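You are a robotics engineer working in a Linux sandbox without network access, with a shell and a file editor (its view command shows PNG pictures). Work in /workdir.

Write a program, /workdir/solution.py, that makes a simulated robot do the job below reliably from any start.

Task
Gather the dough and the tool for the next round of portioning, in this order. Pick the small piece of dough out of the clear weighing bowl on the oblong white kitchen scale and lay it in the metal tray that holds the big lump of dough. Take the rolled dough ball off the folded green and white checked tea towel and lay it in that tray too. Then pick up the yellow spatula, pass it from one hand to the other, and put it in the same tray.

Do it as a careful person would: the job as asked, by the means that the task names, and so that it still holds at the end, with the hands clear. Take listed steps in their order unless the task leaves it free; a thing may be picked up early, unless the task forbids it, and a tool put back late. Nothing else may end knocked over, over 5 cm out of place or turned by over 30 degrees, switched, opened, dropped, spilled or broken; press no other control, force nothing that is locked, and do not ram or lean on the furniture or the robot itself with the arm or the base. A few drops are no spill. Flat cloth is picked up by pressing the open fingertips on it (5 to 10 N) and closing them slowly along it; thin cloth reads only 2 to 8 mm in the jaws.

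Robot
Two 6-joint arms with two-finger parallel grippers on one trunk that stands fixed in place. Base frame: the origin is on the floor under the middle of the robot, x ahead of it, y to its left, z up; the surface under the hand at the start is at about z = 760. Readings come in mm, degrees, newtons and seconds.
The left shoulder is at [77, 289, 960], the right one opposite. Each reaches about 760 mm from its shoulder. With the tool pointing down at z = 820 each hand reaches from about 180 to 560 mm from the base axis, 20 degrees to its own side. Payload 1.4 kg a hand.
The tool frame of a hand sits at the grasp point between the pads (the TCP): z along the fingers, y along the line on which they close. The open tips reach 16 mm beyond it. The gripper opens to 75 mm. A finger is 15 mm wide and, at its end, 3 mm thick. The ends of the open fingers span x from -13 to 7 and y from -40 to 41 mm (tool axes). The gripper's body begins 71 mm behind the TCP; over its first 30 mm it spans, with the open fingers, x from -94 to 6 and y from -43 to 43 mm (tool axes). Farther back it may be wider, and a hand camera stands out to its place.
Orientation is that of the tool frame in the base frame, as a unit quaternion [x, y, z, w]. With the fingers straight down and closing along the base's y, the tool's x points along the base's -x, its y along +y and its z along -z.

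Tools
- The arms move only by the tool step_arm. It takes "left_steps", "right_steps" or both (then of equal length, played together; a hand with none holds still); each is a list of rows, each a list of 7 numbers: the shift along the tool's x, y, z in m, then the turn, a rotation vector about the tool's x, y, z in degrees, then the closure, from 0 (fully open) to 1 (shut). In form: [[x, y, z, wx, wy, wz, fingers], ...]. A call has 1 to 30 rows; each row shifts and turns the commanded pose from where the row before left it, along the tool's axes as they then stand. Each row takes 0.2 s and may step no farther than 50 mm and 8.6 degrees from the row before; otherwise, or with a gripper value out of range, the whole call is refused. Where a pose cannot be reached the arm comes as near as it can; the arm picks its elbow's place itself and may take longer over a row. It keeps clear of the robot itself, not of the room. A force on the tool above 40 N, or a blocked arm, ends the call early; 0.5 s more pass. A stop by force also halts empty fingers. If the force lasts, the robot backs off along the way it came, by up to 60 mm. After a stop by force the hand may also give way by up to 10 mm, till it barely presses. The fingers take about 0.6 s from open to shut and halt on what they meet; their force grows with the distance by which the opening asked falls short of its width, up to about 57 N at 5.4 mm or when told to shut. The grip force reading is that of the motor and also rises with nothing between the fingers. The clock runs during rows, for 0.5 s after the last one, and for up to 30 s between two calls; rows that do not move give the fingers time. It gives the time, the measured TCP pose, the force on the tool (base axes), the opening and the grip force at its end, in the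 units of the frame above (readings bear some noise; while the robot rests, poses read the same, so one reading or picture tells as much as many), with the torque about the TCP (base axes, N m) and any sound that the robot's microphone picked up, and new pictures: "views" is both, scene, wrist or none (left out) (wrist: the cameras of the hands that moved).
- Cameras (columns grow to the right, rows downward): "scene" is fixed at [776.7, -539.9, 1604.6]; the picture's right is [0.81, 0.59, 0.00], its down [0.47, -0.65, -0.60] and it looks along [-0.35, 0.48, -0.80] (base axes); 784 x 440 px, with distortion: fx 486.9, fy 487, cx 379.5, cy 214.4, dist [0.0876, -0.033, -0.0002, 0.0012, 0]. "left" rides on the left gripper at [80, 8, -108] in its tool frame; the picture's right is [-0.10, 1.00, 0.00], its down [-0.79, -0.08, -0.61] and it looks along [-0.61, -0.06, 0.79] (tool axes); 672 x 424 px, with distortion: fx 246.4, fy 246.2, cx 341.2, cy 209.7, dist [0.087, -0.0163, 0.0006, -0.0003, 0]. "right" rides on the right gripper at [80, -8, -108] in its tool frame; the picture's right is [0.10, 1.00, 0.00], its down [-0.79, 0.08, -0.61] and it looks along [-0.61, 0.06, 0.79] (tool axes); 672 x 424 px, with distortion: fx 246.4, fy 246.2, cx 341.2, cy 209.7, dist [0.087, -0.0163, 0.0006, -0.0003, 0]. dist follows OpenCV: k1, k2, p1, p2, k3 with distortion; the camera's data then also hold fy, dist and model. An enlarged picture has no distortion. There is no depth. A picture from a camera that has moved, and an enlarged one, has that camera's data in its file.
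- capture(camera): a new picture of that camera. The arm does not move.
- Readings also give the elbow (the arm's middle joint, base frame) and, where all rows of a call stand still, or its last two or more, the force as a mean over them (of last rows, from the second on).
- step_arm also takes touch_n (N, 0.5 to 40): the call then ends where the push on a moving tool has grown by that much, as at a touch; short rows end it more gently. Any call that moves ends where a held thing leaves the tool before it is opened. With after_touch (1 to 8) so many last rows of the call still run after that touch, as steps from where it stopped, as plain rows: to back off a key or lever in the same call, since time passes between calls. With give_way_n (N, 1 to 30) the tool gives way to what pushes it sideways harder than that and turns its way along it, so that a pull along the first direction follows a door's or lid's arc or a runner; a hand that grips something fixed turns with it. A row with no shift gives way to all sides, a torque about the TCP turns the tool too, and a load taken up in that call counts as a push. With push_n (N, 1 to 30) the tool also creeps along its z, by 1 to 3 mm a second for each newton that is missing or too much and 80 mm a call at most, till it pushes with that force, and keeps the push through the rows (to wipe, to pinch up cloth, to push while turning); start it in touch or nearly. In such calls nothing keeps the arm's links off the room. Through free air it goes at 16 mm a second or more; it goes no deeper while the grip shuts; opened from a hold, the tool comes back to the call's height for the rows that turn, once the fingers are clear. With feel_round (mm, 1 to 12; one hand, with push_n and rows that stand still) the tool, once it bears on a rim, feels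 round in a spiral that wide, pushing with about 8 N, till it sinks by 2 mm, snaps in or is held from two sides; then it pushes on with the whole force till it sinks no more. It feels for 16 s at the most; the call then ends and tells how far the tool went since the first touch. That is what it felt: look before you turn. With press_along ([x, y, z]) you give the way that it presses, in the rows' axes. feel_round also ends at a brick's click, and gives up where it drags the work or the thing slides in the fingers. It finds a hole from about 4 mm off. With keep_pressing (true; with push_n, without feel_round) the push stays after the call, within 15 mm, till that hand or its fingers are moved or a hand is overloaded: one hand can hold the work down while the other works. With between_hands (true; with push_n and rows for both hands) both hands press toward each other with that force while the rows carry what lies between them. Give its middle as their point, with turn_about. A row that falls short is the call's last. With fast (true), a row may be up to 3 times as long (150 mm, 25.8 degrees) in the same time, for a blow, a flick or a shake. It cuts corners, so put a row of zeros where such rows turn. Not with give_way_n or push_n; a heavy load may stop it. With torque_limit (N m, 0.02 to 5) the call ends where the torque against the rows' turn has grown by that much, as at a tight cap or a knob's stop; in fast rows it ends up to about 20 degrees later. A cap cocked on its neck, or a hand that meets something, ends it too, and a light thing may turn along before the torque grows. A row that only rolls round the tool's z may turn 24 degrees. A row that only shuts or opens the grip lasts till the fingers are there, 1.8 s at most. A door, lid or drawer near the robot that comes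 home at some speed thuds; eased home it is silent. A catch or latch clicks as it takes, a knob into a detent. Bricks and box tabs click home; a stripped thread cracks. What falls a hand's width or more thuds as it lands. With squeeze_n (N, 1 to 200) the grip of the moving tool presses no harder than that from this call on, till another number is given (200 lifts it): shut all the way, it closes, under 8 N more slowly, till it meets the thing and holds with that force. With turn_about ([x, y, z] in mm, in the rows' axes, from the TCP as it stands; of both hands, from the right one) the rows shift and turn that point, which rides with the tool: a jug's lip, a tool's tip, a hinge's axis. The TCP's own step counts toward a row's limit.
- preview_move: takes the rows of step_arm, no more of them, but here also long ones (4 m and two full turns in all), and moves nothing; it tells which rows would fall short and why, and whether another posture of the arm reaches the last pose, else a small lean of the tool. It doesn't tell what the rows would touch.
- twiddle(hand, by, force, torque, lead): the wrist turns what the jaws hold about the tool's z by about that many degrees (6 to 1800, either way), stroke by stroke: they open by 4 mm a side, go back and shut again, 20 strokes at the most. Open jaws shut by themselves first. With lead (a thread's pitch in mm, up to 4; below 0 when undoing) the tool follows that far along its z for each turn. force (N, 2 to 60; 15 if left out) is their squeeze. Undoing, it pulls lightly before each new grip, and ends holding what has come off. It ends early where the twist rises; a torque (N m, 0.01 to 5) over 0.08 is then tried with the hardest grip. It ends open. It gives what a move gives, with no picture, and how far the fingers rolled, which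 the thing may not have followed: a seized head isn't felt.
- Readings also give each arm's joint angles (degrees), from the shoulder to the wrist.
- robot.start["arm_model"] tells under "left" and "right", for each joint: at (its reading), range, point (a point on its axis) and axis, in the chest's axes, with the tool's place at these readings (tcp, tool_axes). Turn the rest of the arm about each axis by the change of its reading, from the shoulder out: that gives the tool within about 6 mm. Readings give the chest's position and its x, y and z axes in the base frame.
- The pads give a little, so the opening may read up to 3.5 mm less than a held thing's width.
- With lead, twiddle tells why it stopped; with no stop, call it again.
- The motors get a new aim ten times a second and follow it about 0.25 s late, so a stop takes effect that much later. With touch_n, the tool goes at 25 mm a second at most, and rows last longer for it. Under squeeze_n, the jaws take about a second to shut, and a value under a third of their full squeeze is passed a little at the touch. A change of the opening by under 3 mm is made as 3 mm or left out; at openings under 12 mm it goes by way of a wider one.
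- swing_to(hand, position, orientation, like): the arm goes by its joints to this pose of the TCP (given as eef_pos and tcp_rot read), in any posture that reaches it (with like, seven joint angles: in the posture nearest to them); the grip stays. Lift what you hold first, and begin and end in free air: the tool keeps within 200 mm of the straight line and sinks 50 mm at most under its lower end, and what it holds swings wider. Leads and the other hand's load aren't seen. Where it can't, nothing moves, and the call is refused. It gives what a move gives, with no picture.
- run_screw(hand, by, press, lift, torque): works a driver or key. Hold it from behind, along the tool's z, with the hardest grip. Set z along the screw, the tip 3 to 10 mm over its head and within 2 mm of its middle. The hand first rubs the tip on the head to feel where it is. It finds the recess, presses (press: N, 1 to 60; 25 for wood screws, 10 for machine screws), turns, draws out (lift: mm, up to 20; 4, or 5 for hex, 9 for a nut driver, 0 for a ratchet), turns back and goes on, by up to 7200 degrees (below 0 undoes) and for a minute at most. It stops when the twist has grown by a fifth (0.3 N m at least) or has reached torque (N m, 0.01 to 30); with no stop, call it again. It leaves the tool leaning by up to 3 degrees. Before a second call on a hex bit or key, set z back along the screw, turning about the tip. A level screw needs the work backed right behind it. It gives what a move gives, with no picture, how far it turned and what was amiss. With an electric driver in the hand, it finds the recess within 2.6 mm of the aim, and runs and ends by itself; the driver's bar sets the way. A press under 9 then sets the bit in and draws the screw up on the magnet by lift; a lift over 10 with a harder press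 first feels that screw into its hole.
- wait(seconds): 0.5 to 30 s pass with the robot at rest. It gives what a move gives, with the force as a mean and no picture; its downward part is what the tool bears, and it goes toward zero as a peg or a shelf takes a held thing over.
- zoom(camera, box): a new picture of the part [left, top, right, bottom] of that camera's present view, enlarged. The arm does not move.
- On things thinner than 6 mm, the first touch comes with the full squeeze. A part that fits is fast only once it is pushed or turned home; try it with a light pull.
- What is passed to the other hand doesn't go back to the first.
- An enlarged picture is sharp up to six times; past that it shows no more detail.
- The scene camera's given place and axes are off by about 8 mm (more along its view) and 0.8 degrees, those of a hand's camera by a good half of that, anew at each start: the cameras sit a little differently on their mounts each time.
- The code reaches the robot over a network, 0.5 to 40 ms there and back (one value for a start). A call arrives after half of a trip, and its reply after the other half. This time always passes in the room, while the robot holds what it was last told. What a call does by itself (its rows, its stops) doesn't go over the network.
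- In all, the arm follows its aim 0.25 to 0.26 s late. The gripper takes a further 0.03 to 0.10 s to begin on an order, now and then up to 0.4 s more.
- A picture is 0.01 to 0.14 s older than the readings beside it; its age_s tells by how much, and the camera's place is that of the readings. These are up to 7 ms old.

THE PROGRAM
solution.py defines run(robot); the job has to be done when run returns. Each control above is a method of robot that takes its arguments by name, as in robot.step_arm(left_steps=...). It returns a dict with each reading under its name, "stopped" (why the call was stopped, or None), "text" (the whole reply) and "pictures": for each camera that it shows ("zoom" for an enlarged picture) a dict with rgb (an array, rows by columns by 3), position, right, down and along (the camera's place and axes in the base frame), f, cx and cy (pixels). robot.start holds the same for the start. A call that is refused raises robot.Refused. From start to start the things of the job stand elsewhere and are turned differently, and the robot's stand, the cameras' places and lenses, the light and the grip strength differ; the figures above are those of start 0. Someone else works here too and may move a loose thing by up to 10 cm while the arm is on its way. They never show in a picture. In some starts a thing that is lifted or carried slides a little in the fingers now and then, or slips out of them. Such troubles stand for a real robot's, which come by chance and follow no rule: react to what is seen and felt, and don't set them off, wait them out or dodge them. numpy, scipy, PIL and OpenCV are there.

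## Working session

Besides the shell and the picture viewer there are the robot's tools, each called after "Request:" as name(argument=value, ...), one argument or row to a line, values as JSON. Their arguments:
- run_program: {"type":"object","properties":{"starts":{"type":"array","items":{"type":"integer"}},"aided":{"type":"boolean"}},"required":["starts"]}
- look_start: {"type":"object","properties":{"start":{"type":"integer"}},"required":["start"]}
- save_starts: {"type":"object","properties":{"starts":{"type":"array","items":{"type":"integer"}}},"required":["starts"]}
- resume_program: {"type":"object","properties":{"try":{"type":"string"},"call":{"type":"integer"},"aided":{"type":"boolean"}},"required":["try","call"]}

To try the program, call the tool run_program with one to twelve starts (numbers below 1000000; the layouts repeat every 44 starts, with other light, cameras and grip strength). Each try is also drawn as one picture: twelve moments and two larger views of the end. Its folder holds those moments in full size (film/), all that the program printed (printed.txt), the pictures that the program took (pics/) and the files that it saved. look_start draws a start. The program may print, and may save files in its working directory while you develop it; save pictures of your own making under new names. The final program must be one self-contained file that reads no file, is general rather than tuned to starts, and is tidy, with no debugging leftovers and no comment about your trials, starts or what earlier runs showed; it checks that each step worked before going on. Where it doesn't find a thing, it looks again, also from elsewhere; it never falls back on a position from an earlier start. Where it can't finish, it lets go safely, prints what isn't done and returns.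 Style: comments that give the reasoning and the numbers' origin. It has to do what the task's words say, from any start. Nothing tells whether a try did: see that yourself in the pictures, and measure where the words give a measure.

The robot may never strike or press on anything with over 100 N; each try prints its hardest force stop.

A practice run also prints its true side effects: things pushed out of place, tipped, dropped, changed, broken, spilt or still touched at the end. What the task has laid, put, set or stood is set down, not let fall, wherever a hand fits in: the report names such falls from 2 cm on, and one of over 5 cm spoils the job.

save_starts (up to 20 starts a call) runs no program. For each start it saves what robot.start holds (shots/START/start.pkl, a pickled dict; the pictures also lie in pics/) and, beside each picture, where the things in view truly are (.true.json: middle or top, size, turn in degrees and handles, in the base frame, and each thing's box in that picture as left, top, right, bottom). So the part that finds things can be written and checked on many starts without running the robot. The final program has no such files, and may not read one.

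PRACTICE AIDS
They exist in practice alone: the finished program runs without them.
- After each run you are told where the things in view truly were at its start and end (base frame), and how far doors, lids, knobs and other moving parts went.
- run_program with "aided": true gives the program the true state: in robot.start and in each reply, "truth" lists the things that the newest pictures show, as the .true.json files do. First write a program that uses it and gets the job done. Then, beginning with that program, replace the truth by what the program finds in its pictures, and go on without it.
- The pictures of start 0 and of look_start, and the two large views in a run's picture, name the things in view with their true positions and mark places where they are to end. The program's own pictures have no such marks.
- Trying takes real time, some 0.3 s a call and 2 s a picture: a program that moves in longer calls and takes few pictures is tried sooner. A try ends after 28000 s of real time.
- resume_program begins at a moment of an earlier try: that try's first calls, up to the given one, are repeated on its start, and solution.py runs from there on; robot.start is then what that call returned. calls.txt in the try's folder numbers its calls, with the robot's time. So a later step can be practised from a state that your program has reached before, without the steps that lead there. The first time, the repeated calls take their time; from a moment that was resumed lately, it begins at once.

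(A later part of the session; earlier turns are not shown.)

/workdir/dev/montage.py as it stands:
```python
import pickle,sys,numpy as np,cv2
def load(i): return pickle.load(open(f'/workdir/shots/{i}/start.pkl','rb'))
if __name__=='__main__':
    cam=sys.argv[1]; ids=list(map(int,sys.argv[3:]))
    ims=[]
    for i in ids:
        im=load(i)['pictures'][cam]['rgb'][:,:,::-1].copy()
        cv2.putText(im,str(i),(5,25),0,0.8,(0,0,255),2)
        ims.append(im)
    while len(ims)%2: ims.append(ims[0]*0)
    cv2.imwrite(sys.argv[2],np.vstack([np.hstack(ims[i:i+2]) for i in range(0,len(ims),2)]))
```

View /workdir/dev/m1.png

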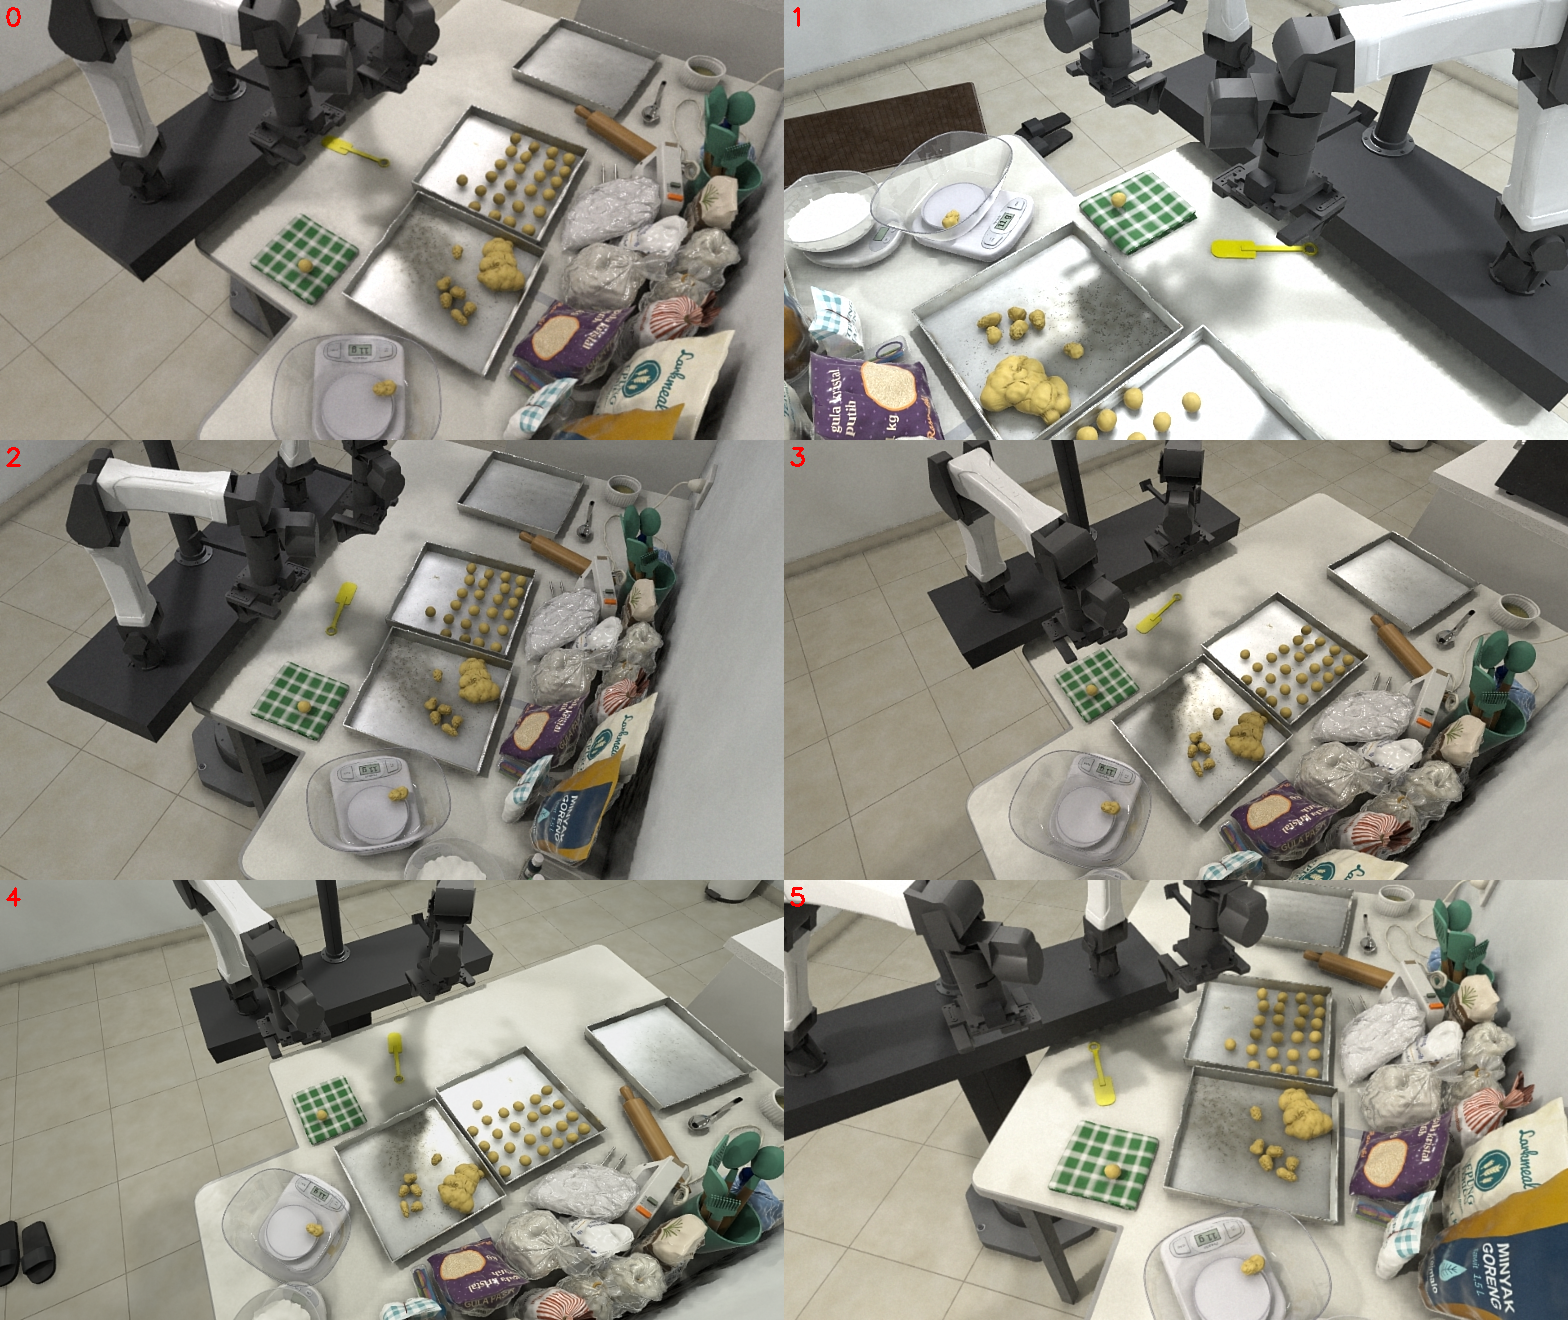

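View /workdir/dev/m2.png

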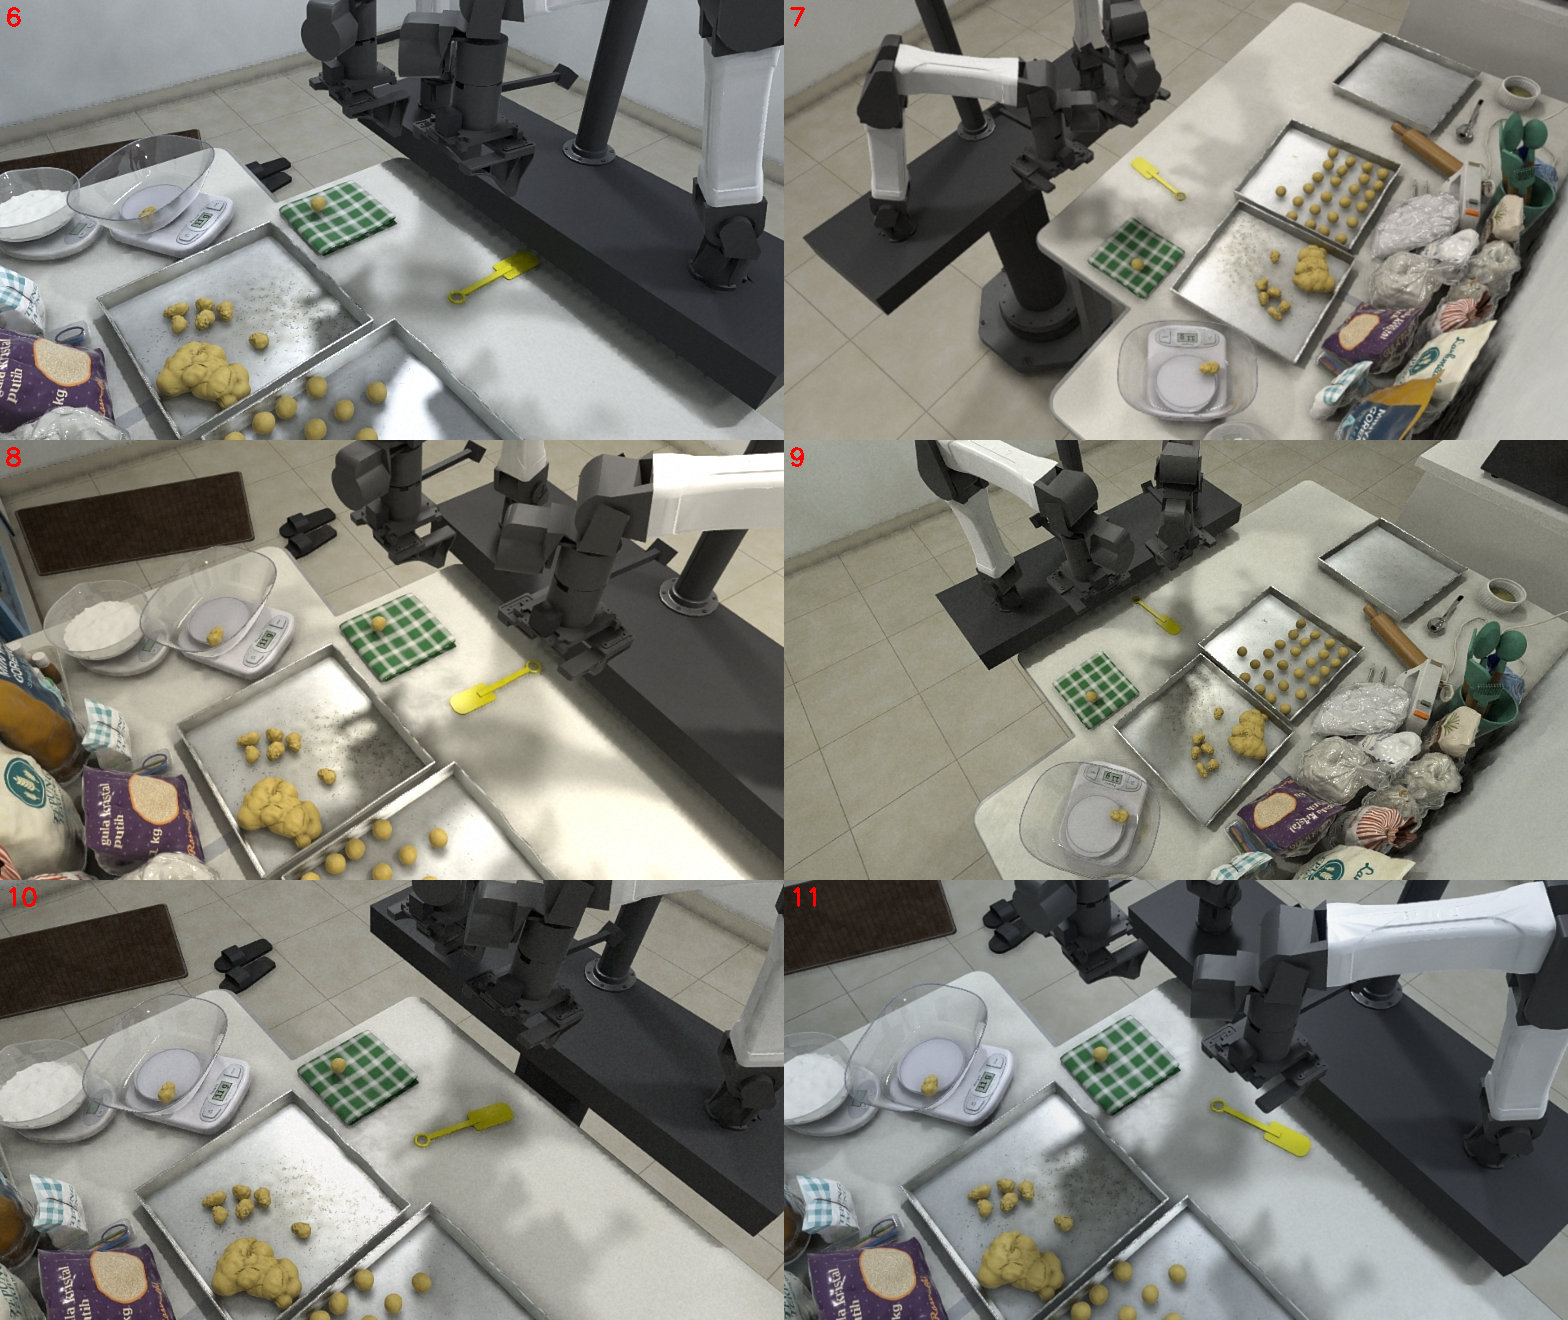

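```bash
cd /workdir; cat > dev/tab.py <<'E'
import json,pickle,numpy as np
for i in range(40):
    T={}
    s=pickle.load(open(f'shots/{i}/start.pkl','rb'))
    for c in ('scene','left','right'):
        for t in json.load(open(f'shots/{i}/pics/000_{c}.true.json'))['things']:
            n=t['name']
            if n=='dough ball' and t['centre'][2]<780: continue
            if n=='work tray' and 'top' in t: n='floor'
            T.setdefault(n,t)
    f=lambda n,k='centre': ' '.join('%4d'%v for v in T[n][k]) if n in T else '-'
    y=lambda n: T[n]['yaw'] if n in T else None
    print(i,'piece',f('dough piece'),'|ball',f('dough ball'),'|towel',f('folded tea towel'),y('folded tea towel'),'|tray',f('work tray'),y('work tray'),'|spat',f('spatula'),y('spatula'),'|btn',f('scale zero button'),'|cam',s['pictures']['scene']['position'].round(), s['pictures']['scene']['f'])
for i in range(40):
    s=pickle.load(open(f'shots/{i}/start.pkl','rb'))
    print(i,s['left_eef_pos'],s['left_tcp_rot'],s['right_eef_pos'],s['right_tcp_rot'],s['chest position'],s['pictures']['left']['f'],s['pictures']['right']['f'],s['pictures']['left']['rgb'].shape)
names=set()
for i in range(40):
    for c in ('scene','left','right'):
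        for t in json.load(open(f'shots/{i}/pics/000_{c}.true.json'))['things']: names.add(t['name'])
print(names)
E
python3 dev/tab.py
```

```text
0 piece  643 -336  812 |ball  380 -230  786 |towel  355 -205  768 -90.0 |tray  608  -81  774 -86.0 |spat  259   87  763 -172.0 |btn  532 -328  787 |cam [ 777. -540. 1605.] 486.9
1 piece  643 -336  812 |ball  380 -230  786 |towel  355 -205  768 -90.0 |tray  608  -81  774 -86.0 |spat  235    0  763 -37.0 |btn  532 -329  787 |cam [ 770.  428. 1524.] 592.4
2 piece  643 -336  812 |ball  380 -230  786 |towel  355 -205  768 -90.0 |tray  608  -81  774 -86.0 |spat  306   73  763 101.0 |btn  532 -329  787 |cam [ 817. -790. 1834.] 592.4
3 piece  643 -336  812 |ball  380 -230  786 |towel  355 -205  768 -90.0 |tray  608  -81  774 -86.0 |spat  258   62  763 -76.0 |btn  532 -329  787 |cam [ 871. -382. 1602.] 397.1
4 piece  693 -336  812 |ball  430 -230  786 |towel  405 -205  768 -90.0 |tray  658  -81  774 -86.0 |spat  326   31  763 159.0 |btn  582 -329  787 |cam [ 924. -277. 1636.] 385.4
5 piece  763  218  812 |ball  502  106  786 |towel  467  106  768 -45.0 |tray  558  373  774 -41.0 |spat  255  189  763 -15.0 |btn - |cam [ 957.  -31. 1562.] 512.9
6 piece  643 -336  812 |ball  380 -230  786 |towel  355 -205  768 -90.0 |tray  608  -81  774 -86.0 |spat  235   71  763 -180.0 |btn  532 -329  787 |cam [ 776.  528. 1434.] 592.4
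7 piece  743 -136  812 |ball  480  -30  786 |towel  455   -5  768 -90.0 |tray  708  119  774 -86.0 |spat  351  207  763 172.0 |btn  632 -128  787 |cam [ 965. -546. 1874.] 592.4
8 piece  643 -386  812 |ball  380 -280  786 |towel  355 -255  768 -90.0 |tray  608 -131  774 -86.0 |spat  272  -71  763 -1.0 |btn  532 -379  787 |cam [ 735.  340. 1576.] 592.4
9 piece  643 -386  812 |ball  380 -280  786 |towel  355 -255  768 -90.0 |tray  608 -131  774 -86.0 |spat  264    7  763 6.0 |btn  532 -379  787 |cam [ 826. -425. 1638.] 396.5
10 piece  693 -286  812 |ball  430 -180  786 |towel  405 -155  768 -90.0 |tray  658  -31  774 -86.0 |spat  331   38  763 165.0 |btn  582 -279  787 |cam [ 798.  393. 1583.] 592.4
11 piece  643 -336  812 |ball  380 -230  786 |towel  355 -205  768 -90.0 |tray  608  -81  774 -86.0 |spat  247   40  763 112.0 |btn  532 -329  787 |cam [ 683.  313. 1654.] 592.4
12 piece  643 -336  812 |ball  380 -230  786 |towel  355 -205  768 -90.0 |tray  608  -81  774 -86.0 |spat  216    8  763 108.0 |btn  532 -329  787 |cam [ 446. -736. 1549.] 592.4
13 piece  643 -386  812 |ball  380 -280  786 |towel  355 -255  768 -90.0 |tray  608 -131  774 -86.0 |spat  206   -6  763 -50.0 |btn  532 -379  787 |cam [ 812. -697. 1466.] 546.3
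14 piece  693 -286  812 |ball  430 -180  786 |towel  405 -155  768 -90.0 |tray  658  -31  774 -86.0 |spat  236   45  763 -44.0 |btn  582 -279  787 |cam [ 864. -306. 1666.] 392.2
15 piece  643 -336  812 |ball  380 -230  786 |towel  355 -205  768 -90.0 |tray  608  -81  774 -86.0 |spat  266  -39  763 -166.0 |btn  532 -328  787 |cam [ 889.  375. 1477.] 592.4
16 piece  253 -727  812 |ball  142 -467  786 |towel  142 -431  768 -135.0 |tray  408 -522  774 -131.0 |spat  231 -135  763 -88.0 |btn - |cam [   33. -1056.  1447.] 558.4
17 piece  743 -336  812 |ball  480 -230  786 |towel  455 -205  768 -90.0 |tray  708  -81  774 -86.0 |spat  303  -41  763 -6.0 |btn  632 -329  787 |cam [ 923.  446. 1468.] 592.4
18 piece  643 -336  812 |ball  380 -230  786 |towel  355 -205  768 -90.0 |tray  608  -81  774 -86.0 |spat  319   24  763 104.0 |btn  532 -328  787 |cam [  212. -1104.  1543.] 592.4
19 piece  643 -336  812 |ball  380 -230  786 |towel  355 -205  768 -90.0 |tray  608  -81  774 -86.0 |spat  322  -40  763 12.0 |btn  532 -329  787 |cam [ 640. -728. 1440.] 543.8
20 piece  643 -336  812 |ball  380 -230  786 |towel  355 -205  768 -90.0 |tray  608  -81  774 -86.0 |spat  252   84  763 -137.0 |btn  532 -328  787 |cam [ 817.  223. 1640.] 592.4
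21 piece  693 -336  812 |ball  430 -230  786 |towel  405 -205  768 -90.0 |tray  658  -81  774 -86.0 |spat  296   48  763 38.0 |btn  582 -328  787 |cam [ 896. -533. 1540.] 440.3
22 piece  643 -386  812 |ball  380 -280  786 |towel  355 -255  768 -90.0 |tray  608 -131  774 -86.0 |spat  336  -40  763 112.0 |btn  532 -379  787 |cam [ 770.  349. 1533.] 592.4
23 piece  643 -386  812 |ball  380 -280  786 |towel  355 -255  768 -90.0 |tray  608 -131  774 -86.0 |spat  243    1  763 -53.0 |btn  532 -379  787 |cam [ 771.  367. 1542.] 592.4
24 piece  643 -336  812 |ball  380 -230  786 |towel  355 -205  768 -90.0 |tray  608  -81  774 -86.0 |spat  273  120  763 -68.0 |btn  532 -329  787 |cam [ 663.  475. 1576.] 592.4
25 piece  727  182  812 |ball  467   71  786 |towel - None |tray  523  337  774 -41.0 |spat  244  180  763 -23.0 |btn - |cam [1045. -275. 1381.] 592.4
26 piece  643 -336  812 |ball  380 -230  786 |towel  355 -205  768 -90.0 |tray  608  -81  774 -86.0 |spat  232   36  763 45.0 |btn  532 -328  787 |cam [ 390.  479. 1602.] 564.9
27 piece  643 -336  812 |ball  380 -230  786 |towel  355 -205  768 -90.0 |tray  608  -81  774 -86.0 |spat  250   83  763 -110.0 |btn  532 -329  787 |cam [ 638. -798. 1378.] 590.6
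28 piece  643 -436  812 |ball  380 -330  786 |towel  355 -305  768 -90.0 |tray  608 -181  774 -86.0 |spat  280   13  763 -144.0 |btn  532 -428  787 |cam [ 769.  239. 1644.] 592.4
29 piece  643 -386  812 |ball  380 -280  786 |towel  355 -255  768 -90.0 |tray  608 -131  774 -86.0 |spat  320   -7  763 -51.0 |btn  532 -379  787 |cam [ 864. -687. 1396.] 529.6
30 piece  643 -336  812 |ball  380 -230  786 |towel  355 -205  768 -90.0 |tray  608  -81  774 -86.0 |spat  263   48  763 33.0 |btn  532 -328  787 |cam [ 441.  404. 1644.] 579.0
31 piece  643 -336  812 |ball  380 -230  786 |towel  355 -205  768 -90.0 |tray  608  -81  774 -86.0 |spat  228   46  763 61.0 |btn  532 -329  787 |cam [ 775.  329. 1603.] 592.4
32 piece  763  218  812 |ball  502  106  786 |towel - None |tray  558  373  774 -41.0 |spat  247  198  763 50.0 |btn - |cam [1096.  -13. 1411.] 541.3
33 piece  643 -336  812 |ball  380 -230  786 |towel  355 -205  768 -90.0 |tray  608  -81  774 -86.0 |spat  283   17  763 -22.0 |btn - |cam [ 871. -660. 1894.] 592.4
34 piece  288 -692  812 |ball  177 -431  786 |towel  177 -396  768 -135.0 |tray  443 -487  774 -131.0 |spat  232 -179  763 -48.0 |btn  215 -609  787 |cam [ -240. -1210.  1635.] 592.4
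35 piece  693 -386  812 |ball  430 -280  786 |towel  405 -255  768 -90.0 |tray  658 -131  774 -86.0 |spat  331  -48  763 169.0 |btn  582 -379  787 |cam [ 757.  398. 1545.] 592.4
36 piece  643 -386  812 |ball  380 -280  786 |towel  355 -255  768 -90.0 |tray  608 -131  774 -86.0 |spat  328  -28  763 107.0 |btn  532 -379  787 |cam [  532. -1168.  1522.] 592.4
37 piece  643 -336  812 |ball  380 -230  786 |towel  355 -205  768 -90.0 |tray  608  -81  774 -86.0 |spat  257  -31  763 -150.0 |btn  532 -329  787 |cam [ 854. -339. 1633.] 398.4
38 piece  643 -336  812 |ball  380 -230  786 |towel  355 -205  768 -90.0 |tray  608  -81  774 -86.0 |spat  259   72  763 3.0 |btn  532 -328  787 |cam [ 829. -710. 1385.] 566.2
39 piece  288 -692  812 |ball  177 -431  786 |towel  177 -396  768 -135.0 |tray  443 -487  774 -131.0 |spat  310 -154  763 -45.0 |btn  215 -609  787 |cam [1014. -318. 1645.] 592.4
0 [316.8, 105.7, 979.5] [0.003, 1.0, 0.003, 0.003] [297.2, -149.1, 1000.2] [-0.002, 1.0, 0.003, -0.002] [-0.2, -0.3, 960.0] 246.4 246.4 (424, 672, 3)
1 [317.5, 104.8, 979.4] [0.002, 1.0, 0.001, 0.003] [316.9, -237.7, 978.8] [0.002, 1.0, -0.001, 0.003] [-0.0, 0.1, 959.9] 246.4 246.4 (424, 672, 3)
2 [309.8, 125.4, 979.0] [0.002, 1.0, 0.001, 0.003] [274.8, -191.3, 1021.4] [0.0, 1.0, -0.002, 0.002] [0.2, -0.0, 960.1] 246.4 246.4 (424, 672, 3)
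3 [262.7, 76.7, 979.3] [0.003, 1.0, -0.001, 0.003] [365.0, -217.7, 978.8] [0.0, 1.0, -0.002, 0.002] [-0.0, 0.1, 959.9] 246.4 246.4 (424, 672, 3)
4 [313.1, 116.7, 979.1] [0.002, 1.0, 0.002, 0.003] [321.9, -230.0, 978.6] [0.001, 1.0, -0.001, 0.002] [-0.1, 0.1, 959.9] 246.4 246.4 (424, 672, 3)
5 [311.7, 367.9, 978.8] [0.005, 1.0, -0.003, 0.003] [273.1, 13.5, 978.9] [-0.002, 1.0, -0.001, 0.003] [0.2, 0.0, 959.9] 246.4 246.4 (424, 672, 3)
6 [265.1, 70.4, 979.3] [0.001, 1.0, 0.001, 0.005] [301.7, -139.2, 979.0] [-0.002, 1.0, 0.004, -0.001] [0.1, -0.1, 960.0] 246.4 246.4 (424, 672, 3)
7 [286.4, 166.6, 978.2] [0.002, 1.0, 0.003, -0.008] [266.3, -62.3, 979.2] [-0.001, 1.0, 0.0, 0.004] [0.1, -0.0, 960.2] 246.4 246.4 (424, 672, 3)
8 [270.1, 44.8, 979.8] [0.002, 1.0, -0.001, 0.003] [323.6, -225.3, 979.2] [0.0, 1.0, 0.004, 0.002] [-0.2, -0.0, 960.1] 246.4 246.4 (424, 672, 3)
9 [271.4, 39.6, 979.7] [0.001, 1.0, -0.003, 0.005] [275.9, -188.1, 1018.5] [0.001, 1.0, 0.003, 0.001] [-0.1, -0.2, 960.1] 246.4 246.4 (424, 672, 3)
10 [262.6, 73.3, 980.0] [0.002, 1.0, 0.004, 0.001] [250.6, -104.6, 1018.2] [-0.001, 1.0, 0.004, -0.002] [0.2, -0.0, 960.0] 246.4 246.4 (424, 672, 3)
11 [266.0, 57.3, 980.0] [0.002, 1.0, -0.005, -0.001] [326.7, -223.3, 1002.4] [0.001, 1.0, -0.003, 0.002] [0.0, 0.1, 959.9] 246.4 246.4 (424, 672, 3)
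12 [262.6, 76.9, 979.2] [0.001, 1.0, 0.0, 0.003] [292.8, -160.7, 1017.4] [-0.001, 1.0, -0.002, 0.002] [-0.2, 0.0, 959.9] 246.4 246.4 (424, 672, 3)
13 [268.5, 53.8, 979.2] [0.002, 1.0, 0.0, 0.004] [297.5, -258.0, 978.4] [0.0, 1.0, 0.003, 0.001] [-0.1, 0.0, 959.9] 246.4 246.4 (424, 672, 3)
14 [301.7, 140.9, 979.3] [0.002, 1.0, -0.005, 0.0] [339.8, -199.1, 978.7] [-0.001, 1.0, -0.005, -0.003] [0.1, -0.1, 960.0] 246.4 246.4 (424, 672, 3)
15 [263.9, 73.6, 979.1] [0.002, 1.0, 0.001, 0.004] [295.1, -157.8, 978.9] [0.0, 1.0, 0.0, 0.004] [0.0, 0.0, 960.0] 246.4 246.4 (424, 672, 3)
16 [270.2, 1.9, 980.7] [0.003, 1.0, 0.001, -0.004] [258.3, -299.3, 1006.7] [0.001, 1.0, -0.003, 0.001] [-0.0, -0.0, 959.9] 246.4 246.4 (424, 672, 3)
17 [318.6, 100.7, 979.4] [0.002, 1.0, 0.001, 0.004] [363.5, -228.6, 979.1] [0.0, 1.0, -0.002, 0.005] [-0.0, -0.0, 960.1] 246.4 246.4 (424, 672, 3)
18 [316.5, 107.3, 979.7] [0.002, 1.0, 0.0, 0.004] [332.7, -212.4, 978.5] [0.0, 1.0, -0.003, 0.0] [0.0, 0.0, 960.0] 246.4 246.4 (424, 672, 3)
19 [269.9, 45.9, 979.5] [0.003, 1.0, -0.002, 0.004] [283.6, -176.9, 1012.3] [-0.002, 1.0, -0.002, 0.002] [0.1, -0.1, 959.9] 246.4 246.4 (424, 672, 3)
20 [317.3, 105.2, 979.5] [0.002, 1.0, 0.002, 0.004] [335.8, -209.1, 979.0] [0.0, 1.0, -0.003, 0.004] [-0.2, -0.2, 959.9] 246.4 246.4 (424, 672, 3)
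21 [257.9, 92.6, 1027.8] [0.001, 1.0, 0.0, 0.004] [289.1, -166.2, 978.6] [-0.001, 1.0, -0.005, -0.002] [0.0, 0.1, 959.9] 246.4 246.4 (424, 672, 3)
22 [272.3, 27.2, 979.9] [0.003, 1.0, 0.0, 0.004] [322.3, -228.6, 1019.3] [0.001, 1.0, 0.004, 0.003] [-0.1, -0.2, 959.8] 246.4 246.4 (424, 672, 3)
23 [265.5, 69.0, 1009.9] [0.0, 1.0, 0.001, 0.004] [283.5, -175.1, 1015.0] [0.001, 1.0, 0.003, 0.0] [-0.0, -0.0, 960.1] 246.4 246.4 (424, 672, 3)
24 [257.6, 89.8, 1028.2] [0.003, 1.0, 0.0, 0.0] [326.4, -224.7, 976.9] [0.002, 1.0, -0.001, 0.003] [-0.0, 0.0, 959.8] 246.4 246.4 (424, 672, 3)
25 [278.3, 343.3, 978.3] [0.003, 1.0, 0.003, 0.0] [305.5, -299.7, 978.6] [-0.004, 1.0, -0.002, 0.0] [0.2, -0.1, 960.1] 246.4 246.4 (424, 672, 3)
26 [267.8, 52.3, 980.6] [0.002, 1.0, -0.009, 0.003] [342.9, -198.2, 978.7] [0.001, 1.0, -0.002, 0.005] [-0.1, -0.0, 960.0] 246.4 246.4 (424, 672, 3)
27 [268.0, 54.9, 979.3] [0.003, 1.0, 0.002, 0.003] [290.6, -164.0, 1021.7] [-0.002, 1.0, -0.003, 0.001] [0.2, -0.1, 960.1] 246.4 246.4 (424, 672, 3)
28 [273.5, 18.3, 979.8] [0.002, 1.0, -0.001, 0.004] [279.8, -277.3, 978.3] [0.0, 1.0, 0.003, 0.0] [-0.1, 0.1, 960.1] 246.4 246.4 (424, 672, 3)
29 [262.9, 68.9, 979.3] [0.002, 1.0, -0.005, -0.001] [279.2, -181.2, 1028.8] [-0.001, 1.0, 0.004, 0.0] [-0.0, 0.1, 959.8] 246.4 246.4 (424, 672, 3)
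30 [263.3, 69.8, 1003.3] [0.002, 1.0, -0.002, -0.002] [340.6, -200.3, 979.1] [0.001, 1.0, -0.002, 0.002] [0.0, -0.0, 960.0] 246.4 246.4 (424, 672, 3)
31 [267.0, 65.5, 979.0] [0.0, 1.0, -0.002, 0.006] [321.1, -233.2, 979.1] [0.001, 1.0, 0.0, 0.007] [0.1, 0.0, 960.0] 246.4 246.4 (424, 672, 3)
32 [298.2, 447.8, 978.9] [-0.003, 1.0, 0.003, -0.001] [272.1, 1.2, 1000.2] [-0.001, 1.0, 0.003, -0.002] [-0.0, 0.0, 960.0] 246.4 246.4 (424, 672, 3)
33 [313.4, 116.8, 978.9] [0.003, 1.0, 0.001, 0.003] [280.6, -181.2, 1033.2] [-0.001, 1.0, -0.002, 0.002] [0.1, 0.0, 959.9] 246.4 246.4 (424, 672, 3)
34 [271.0, -35.9, 981.1] [0.003, 1.0, -0.002, 0.004] [303.4, -344.5, 979.1] [-0.005, 1.0, -0.003, 0.004] [0.1, 0.2, 959.9] 246.4 246.4 (424, 672, 3)
35 [272.6, 32.0, 979.7] [0.002, 1.0, -0.003, 0.006] [331.3, -215.4, 979.0] [0.0, 1.0, 0.006, 0.004] [0.1, -0.2, 959.8] 246.4 246.4 (424, 672, 3)
36 [271.4, 35.5, 979.6] [0.001, 1.0, 0.0, 0.003] [318.3, -231.9, 978.6] [0.0, 1.0, 0.003, -0.001] [-0.1, 0.2, 960.2] 246.4 246.4 (424, 672, 3)
37 [265.4, 59.7, 979.6] [0.002, 1.0, -0.004, -0.001] [353.3, -236.1, 978.7] [0.0, 1.0, -0.002, 0.001] [0.1, 0.0, 959.9] 246.4 246.4 (424, 672, 3)
38 [262.1, 79.1, 978.9] [0.002, 1.0, -0.001, 0.003] [290.7, -161.5, 978.5] [-0.002, 1.0, -0.004, -0.003] [0.0, -0.0, 960.0] 246.4 246.4 (424, 672, 3)
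39 [305.8, 298.5, 978.6] [0.004, 1.0, -0.004, 0.001] [303.0, -332.2, 978.4] [-0.004, 1.0, 0.003, 0.001] [-0.1, -0.1, 960.0] 246.4 246.4 (424, 672, 3)
{'work tray', 'tray of dough balls', 'kitchen scale', 'dough piece', 'spatula', 'weighing bowl', 'folded tea towel', 'dough ball', 'scale zero button', 'scale power button'}
```

```bash
cd /workdir; python3 dev/montage.py scene dev/m1.png 16 25 32 34 39 17; python3 - <<'E'
import json
seen=set()
for i in range(40):
    for c in ('scene','left','right'):
        for t in json.load(open(f'shots/{i}/pics/000_{c}.true.json'))['things']:
            if t['name'] in('kitchen scale','weighing bowl','scale power button') and i in (1,2,3,4,5,6,16,34,39,7) and (i,t['name'],'top' in t) not in seen:
                seen.add((i,t['name'],'top' in t)); print(i,c,t)
E
```

```text
1 scene {'name': 'scale power button', 'centre': [604.0, -277.0, 787.0], 'handles': [[604.0, -277.0, 789.0]], 'moves': 'slides', 'axis': [0.0, 0.0, -1.0], 'now': -0.0, 'shut_open': [0.0, 2.0], 'box': [200, 234, 218, 245]}
3 scene {'name': 'scale power button', 'centre': [604.0, -277.0, 787.0], 'handles': [[604.0, -277.0, 789.0]], 'moves': 'slides', 'axis': [0.0, 0.0, -1.0], 'now': -0.0, 'shut_open': [0.0, 2.0], 'box': [336, 329, 348, 343]}
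3 scene {'name': 'weighing bowl', 'centre': [622.0, -379.0, 833.0], 'size': [249.0, 182.0, 65.0], 'yaw': -144.0, 'tilt': 0, 'foot_top_z': [800.0, 865.0], 'box': [223, 310, 367, 432]}
3 scene {'name': 'kitchen scale', 'centre': [604.0, -354.0, 780.0], 'size': [155.0, 187.0, 40.0], 'yaw': -144.0, 'tilt': 0, 'foot_top_z': [760.0, 800.0], 'box': [263, 313, 358, 420]}
4 scene {'name': 'scale power button', 'centre': [654.0, -277.0, 787.0], 'handles': [[654.0, -277.0, 789.0]], 'moves': 'slides', 'axis': [0.0, 0.0, -1.0], 'now': -0.0, 'shut_open': [0.0, 2.0], 'box': [330, 316, 342, 329]}
6 scene {'name': 'scale power button', 'centre': [604.0, -277.0, 787.0], 'handles': [[604.0, -277.0, 789.0]], 'moves': 'slides', 'axis': [0.0, 0.0, -1.0], 'now': -0.0, 'shut_open': [0.0, 2.0], 'box': [180, 231, 197, 241]}
34 scene {'name': 'scale power button', 'centre': [302.0, -622.0, 787.0], 'handles': [[302.0, -623.0, 789.0]], 'moves': 'slides', 'axis': [0.0, 0.0, -1.0], 'now': -0.0, 'shut_open': [0.0, 2.0], 'box': [456, 311, 471, 322]}
39 scene {'name': 'scale power button', 'centre': [302.0, -622.0, 787.0], 'handles': [[302.0, -623.0, 789.0]], 'moves': 'slides', 'axis': [0.0, 0.0, -1.0], 'now': -0.0, 'shut_open': [0.0, 2.0], 'box': [233, 248, 247, 258]}
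```

View /workdir/dev/m1.png

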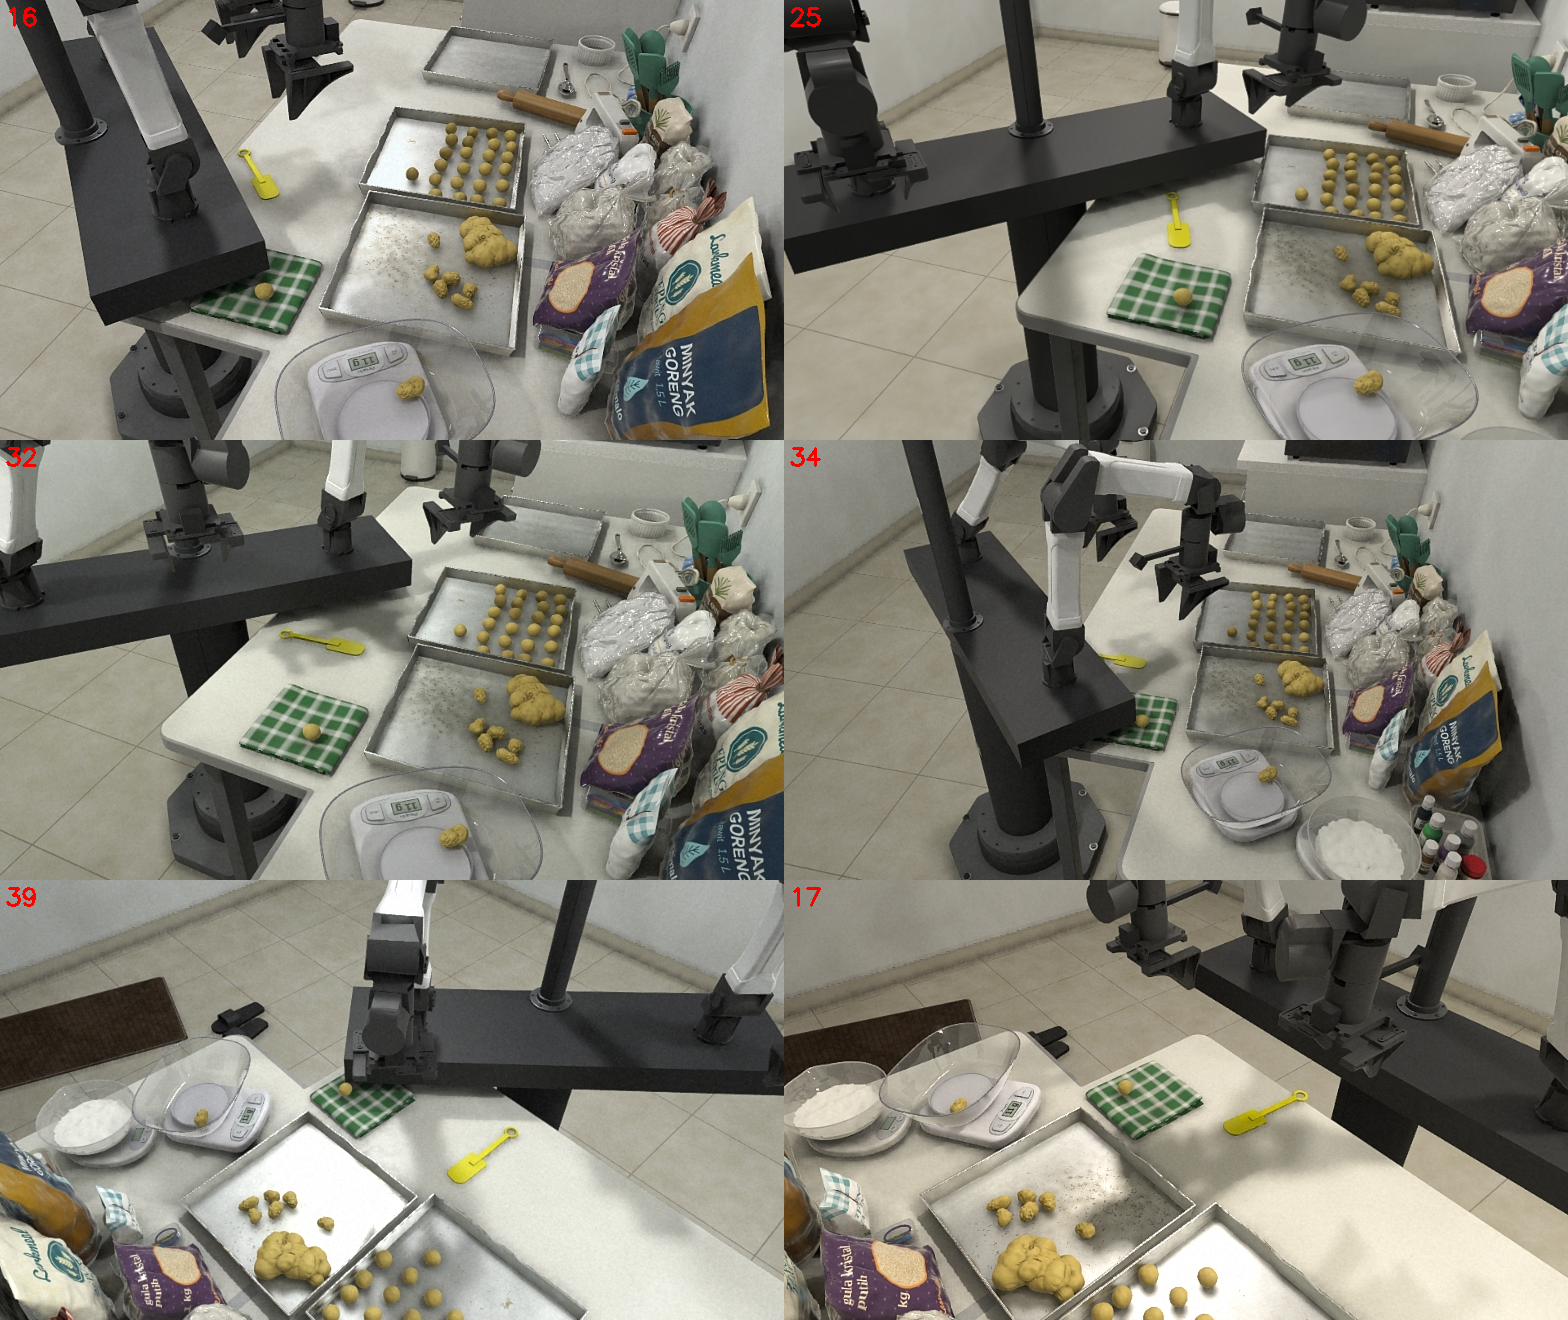

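```bash
cd /workdir; cat > solution.py <<'E'
import numpy as np, pickle, os
def proj(p,P):
    d=np.array(P,float)-p['position']; z=d@p['along']
    return np.array([p['cx']+p['f']*(d@p['right'])/z,p['cy']+p['f']*(d@p['down'])/z]),z
def run(robot):
    s=robot.start
    print(os.getcwd(), [k for k in dir(robot) if not k.startswith('_')])
    T={t['name']:t for t in s['truth']} if isinstance(s['truth'],list) else s['truth']
    print(type(s['truth']))
    sc=s['pictures']['scene']
    def z(P,half):
        u,d=proj(sc,P); h=half*sc['f']/d
        box=[int(max(0,u[0]-h*1.5)),int(max(0,u[1]-h)),int(min(784,u[0]+h*1.5)),int(min(440,u[1]+h))]
        r=robot.zoom(camera='scene',box=box)
        p=r['pictures']['zoom']
        print(box,{k:(v.shape if k=='rgb' else v) for k,v in p.items()}, r.keys(), r['text'])
    z(np.array(T['dough piece']['centre'])+[-20,-40,20],130)
    z(T['spatula']['centre'],80)
    z(np.array(s['left_eef_pos'])+[0,0,110],150)
    z(np.array(s['right_eef_pos'])+[0,0,110],150)
    r=robot.zoom(camera='left',box=[220,130,460,290])
    print({k:(v.shape if k=='rgb' else v) for k,v in r['pictures']['zoom'].items()})
    r=robot.preview_move(right_steps=[[-0.4,0,0.15,0,0,0,0]])
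    print(r)
    r=robot.step_arm(left_steps=[[0,0,0,0,0,0,1]],views='wrist')
    print({k:v for k,v in r.items() if k not in('pictures','truth')})
E
```

```text
(no output)
```

Request:
run_program(
  starts=[1],
  aided=true,
)

```text
start 1: the program ran to its end; ended at 2 s after 7 calls; force stops 0; side effects: none; picture: runs/003_start1/film.png
truly, at the start (base frame, mm): dough piece middle [643.0, -336.0, 812.0]; work tray top [608.0, -81.0, 763.0], turned -86.0 degrees; dough ball middle [380.0, -230.0, 786.0]; spatula middle [235.0, 0.0, 763.0], turned -37.0 degrees; work tray middle [608.0, -81.0, 774.0], turned -86.0 degrees; folded tea towel middle [355.0, -205.0, 768.0], turned -90.0 degrees; dough ball middle [514.0, 147.0, 773.0]; scale zero button middle [532.0, -329.0, 787.0], slid to -0.0 (shut 0.0, open 2.0); dough ball middle [562.0, 144.0, 774.0]; dough ball middle [574.0, 97.0, 774.0]; dough ball middle [561.0, 195.0, 772.0]; scale power button middle [604.0, -277.0, 787.0], slid to -0.0 (shut 0.0, open 2.0); dough ball middle [561.0, 239.0, 774.0]; tray of dough balls middle [566.0, 225.0, 774.0], turned -87.0 degrees; dough ball middle [604.0, 148.0, 772.0]; dough ball middle [620.0, 101.0, 773.0]
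truly, at the end (base frame, mm): dough piece middle [643.0, -336.0, 812.0]; work tray top [608.0, -81.0, 763.0], turned -86.0 degrees; dough ball middle [380.0, -230.0, 786.0]; spatula middle [235.0, 0.0, 763.0], turned -37.0 degrees; work tray middle [608.0, -81.0, 774.0], turned -86.0 degrees; folded tea towel middle [355.0, -205.0, 768.0], turned -90.0 degrees; dough ball middle [514.0, 147.0, 773.0]; scale zero button middle [532.0, -329.0, 787.0], slid to -0.0 (shut 0.0, open 2.0); dough ball middle [562.0, 144.0, 774.0]; dough ball middle [574.0, 97.0, 774.0]; dough ball middle [561.0, 195.0, 772.0]; scale power button middle [604.0, -277.0, 787.0], slid to -0.0 (shut 0.0, open 2.0); dough ball middle [561.0, 239.0, 774.0]; tray of dough balls middle [566.0, 225.0, 774.0], turned -87.0 degrees; dough ball middle [604.0, 148.0, 772.0]; dough ball middle [620.0, 101.0, 773.0]
truly, parts that move: scale zero button slides from 0 (shut) to 2 (open) mm: -0 at the start, -0 to -0 on the way, -0 at the end; scale power button slides from 0 (shut) to 2 (open) mm: -0 at the start, -0 to -0 on the way, -0 at the end
.0, 'shut_open': [0.0, 2.0]}, {'name': 'dough ball', 'centre': [561.0, 239.0, 774.0], 'corners': [[574.0, 242.0, 775.0], [563.0, 253.0, 774.0], [547.0, 237.0, 775.0], [558.0, 227.0, 775.0]], 'top_z': 786.0}, {'name': 'tray of dough balls', 'centre': [566.0, 225.0, 774.0], 'size': [299.0, 295.0, 28.0], 'yaw': -87.0, 'tilt': 0, 'foot_top_z': [760.0, 788.0]}, {'name': 'dough ball', 'centre': [604.0, 148.0, 772.0], 'corners': [[617.0, 144.0, 774.0], [613.0, 157.0, 773.0], [593.0, 152.0, 775.0], [605.0, 135.0, 773.0]], 'top_z': 786.0}, {'name': 'dough ball', 'centre': [620.0, 101.0, 773.0], 'corners': [[631.0, 95.0, 774.0], [624.0, 112.0, 774.0], [607.0, 105.0,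 774.0], [615.0, 87.0, 775.0]], 'top_z': 787.0}], 'pictures': {}}
{'stopped': None, 'text': "time: 1.5\nleft_eef_pos: [317.6, 104.9, 979.4]\nleft_tcp_rot: [0.002, 1.0, 0.001, 0.003]\nleft_force: [0.1, -0.1, 0.0]\nleft_mean force: [-0.03, -0.14, -0.12]\nleft_ft_torque: [0.01, 0.0, 0.01]\nleft_gripper_width: 0.0\nleft_grasp_force: 38.5\nleft_joint angles: [33.1, 19.1, 0.0, 82.3, 78.4, 90.3, 32.9]\nleft_elbow: [149.0, 242.0, 1209.8]\nright_eef_pos: [317.0, -237.9, 978.8]\nright_tcp_rot: [0.003, 1.0, -0.001, 0.003]\nright_force: [-0.6, -1.2, -0.5]\nright_mean force: [0.18, -0.32, 0.25]\nright_ft_torque: [0.0, 0.01, 0.01]\nright_gripper_width: 75.0\nright_grasp_force: 0.1\nright_joint angles: [11.7, 7.3, 0.0, 97.1, 75.3, 90.2, 12.0]\nright_elbow: [112.1, -288.8, 1222.0]\nleft joints allow a turn about the tool's z of: [160.0, -80.0]\nchest position: [-0.0, 0.1, 959.9]\nchest axes: [[1.0, 0.0, 0.0], [0.0, 1.0, 0.0], [0.0, 0.0, 1.0]]", 'time': 1.5, 'left_eef_pos': [317.6, 104.9, 979.4], 'left_tcp_rot': [0.002, 1.0, 0.001, 0.003], 'left_force': [0.1, -0.1, 0.0], 'left_mean force': [-0.03, -0.14, -0.12], 'left_ft_torque': [0.01, 0.0, 0.01], 'left_gripper_width': 0.0, 'left_grasp_force': 38.5, 'left_joint angles': [33.1, 19.1, 0.0, 82.3, 78.4, 90.3, 32.9], 'left_elbow': [149.0, 242.0, 1209.8], 'right_eef_pos': [317.0, -237.9, 978.8], 'right_tcp_rot': [0.003, 1.0, -0.001, 0.003], 'right_force': [-0.6, -1.2, -0.5], 'right_mean force': [0.18, -0.32, 0.25], 'right_ft_torque': [0.0, 0.01, 0.01], 'right_gripper_width': 75.0, 'right_grasp_force': 0.1, 'right_joint angles': [11.7, 7.3, 0.0, 97.1, 75.3, 90.2, 12.0], 'right_elbow': [112.1, -288.8, 1222.0], "left joints allow a turn about the tool's z of": [160.0, -80.0], 'chest position': [-0.0, 0.1, 959.9], 'chest axes': [[1.0, 0.0, 0.0],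 [0.0, 1.0, 0.0], [0.0, 0.0, 1.0]]}
```

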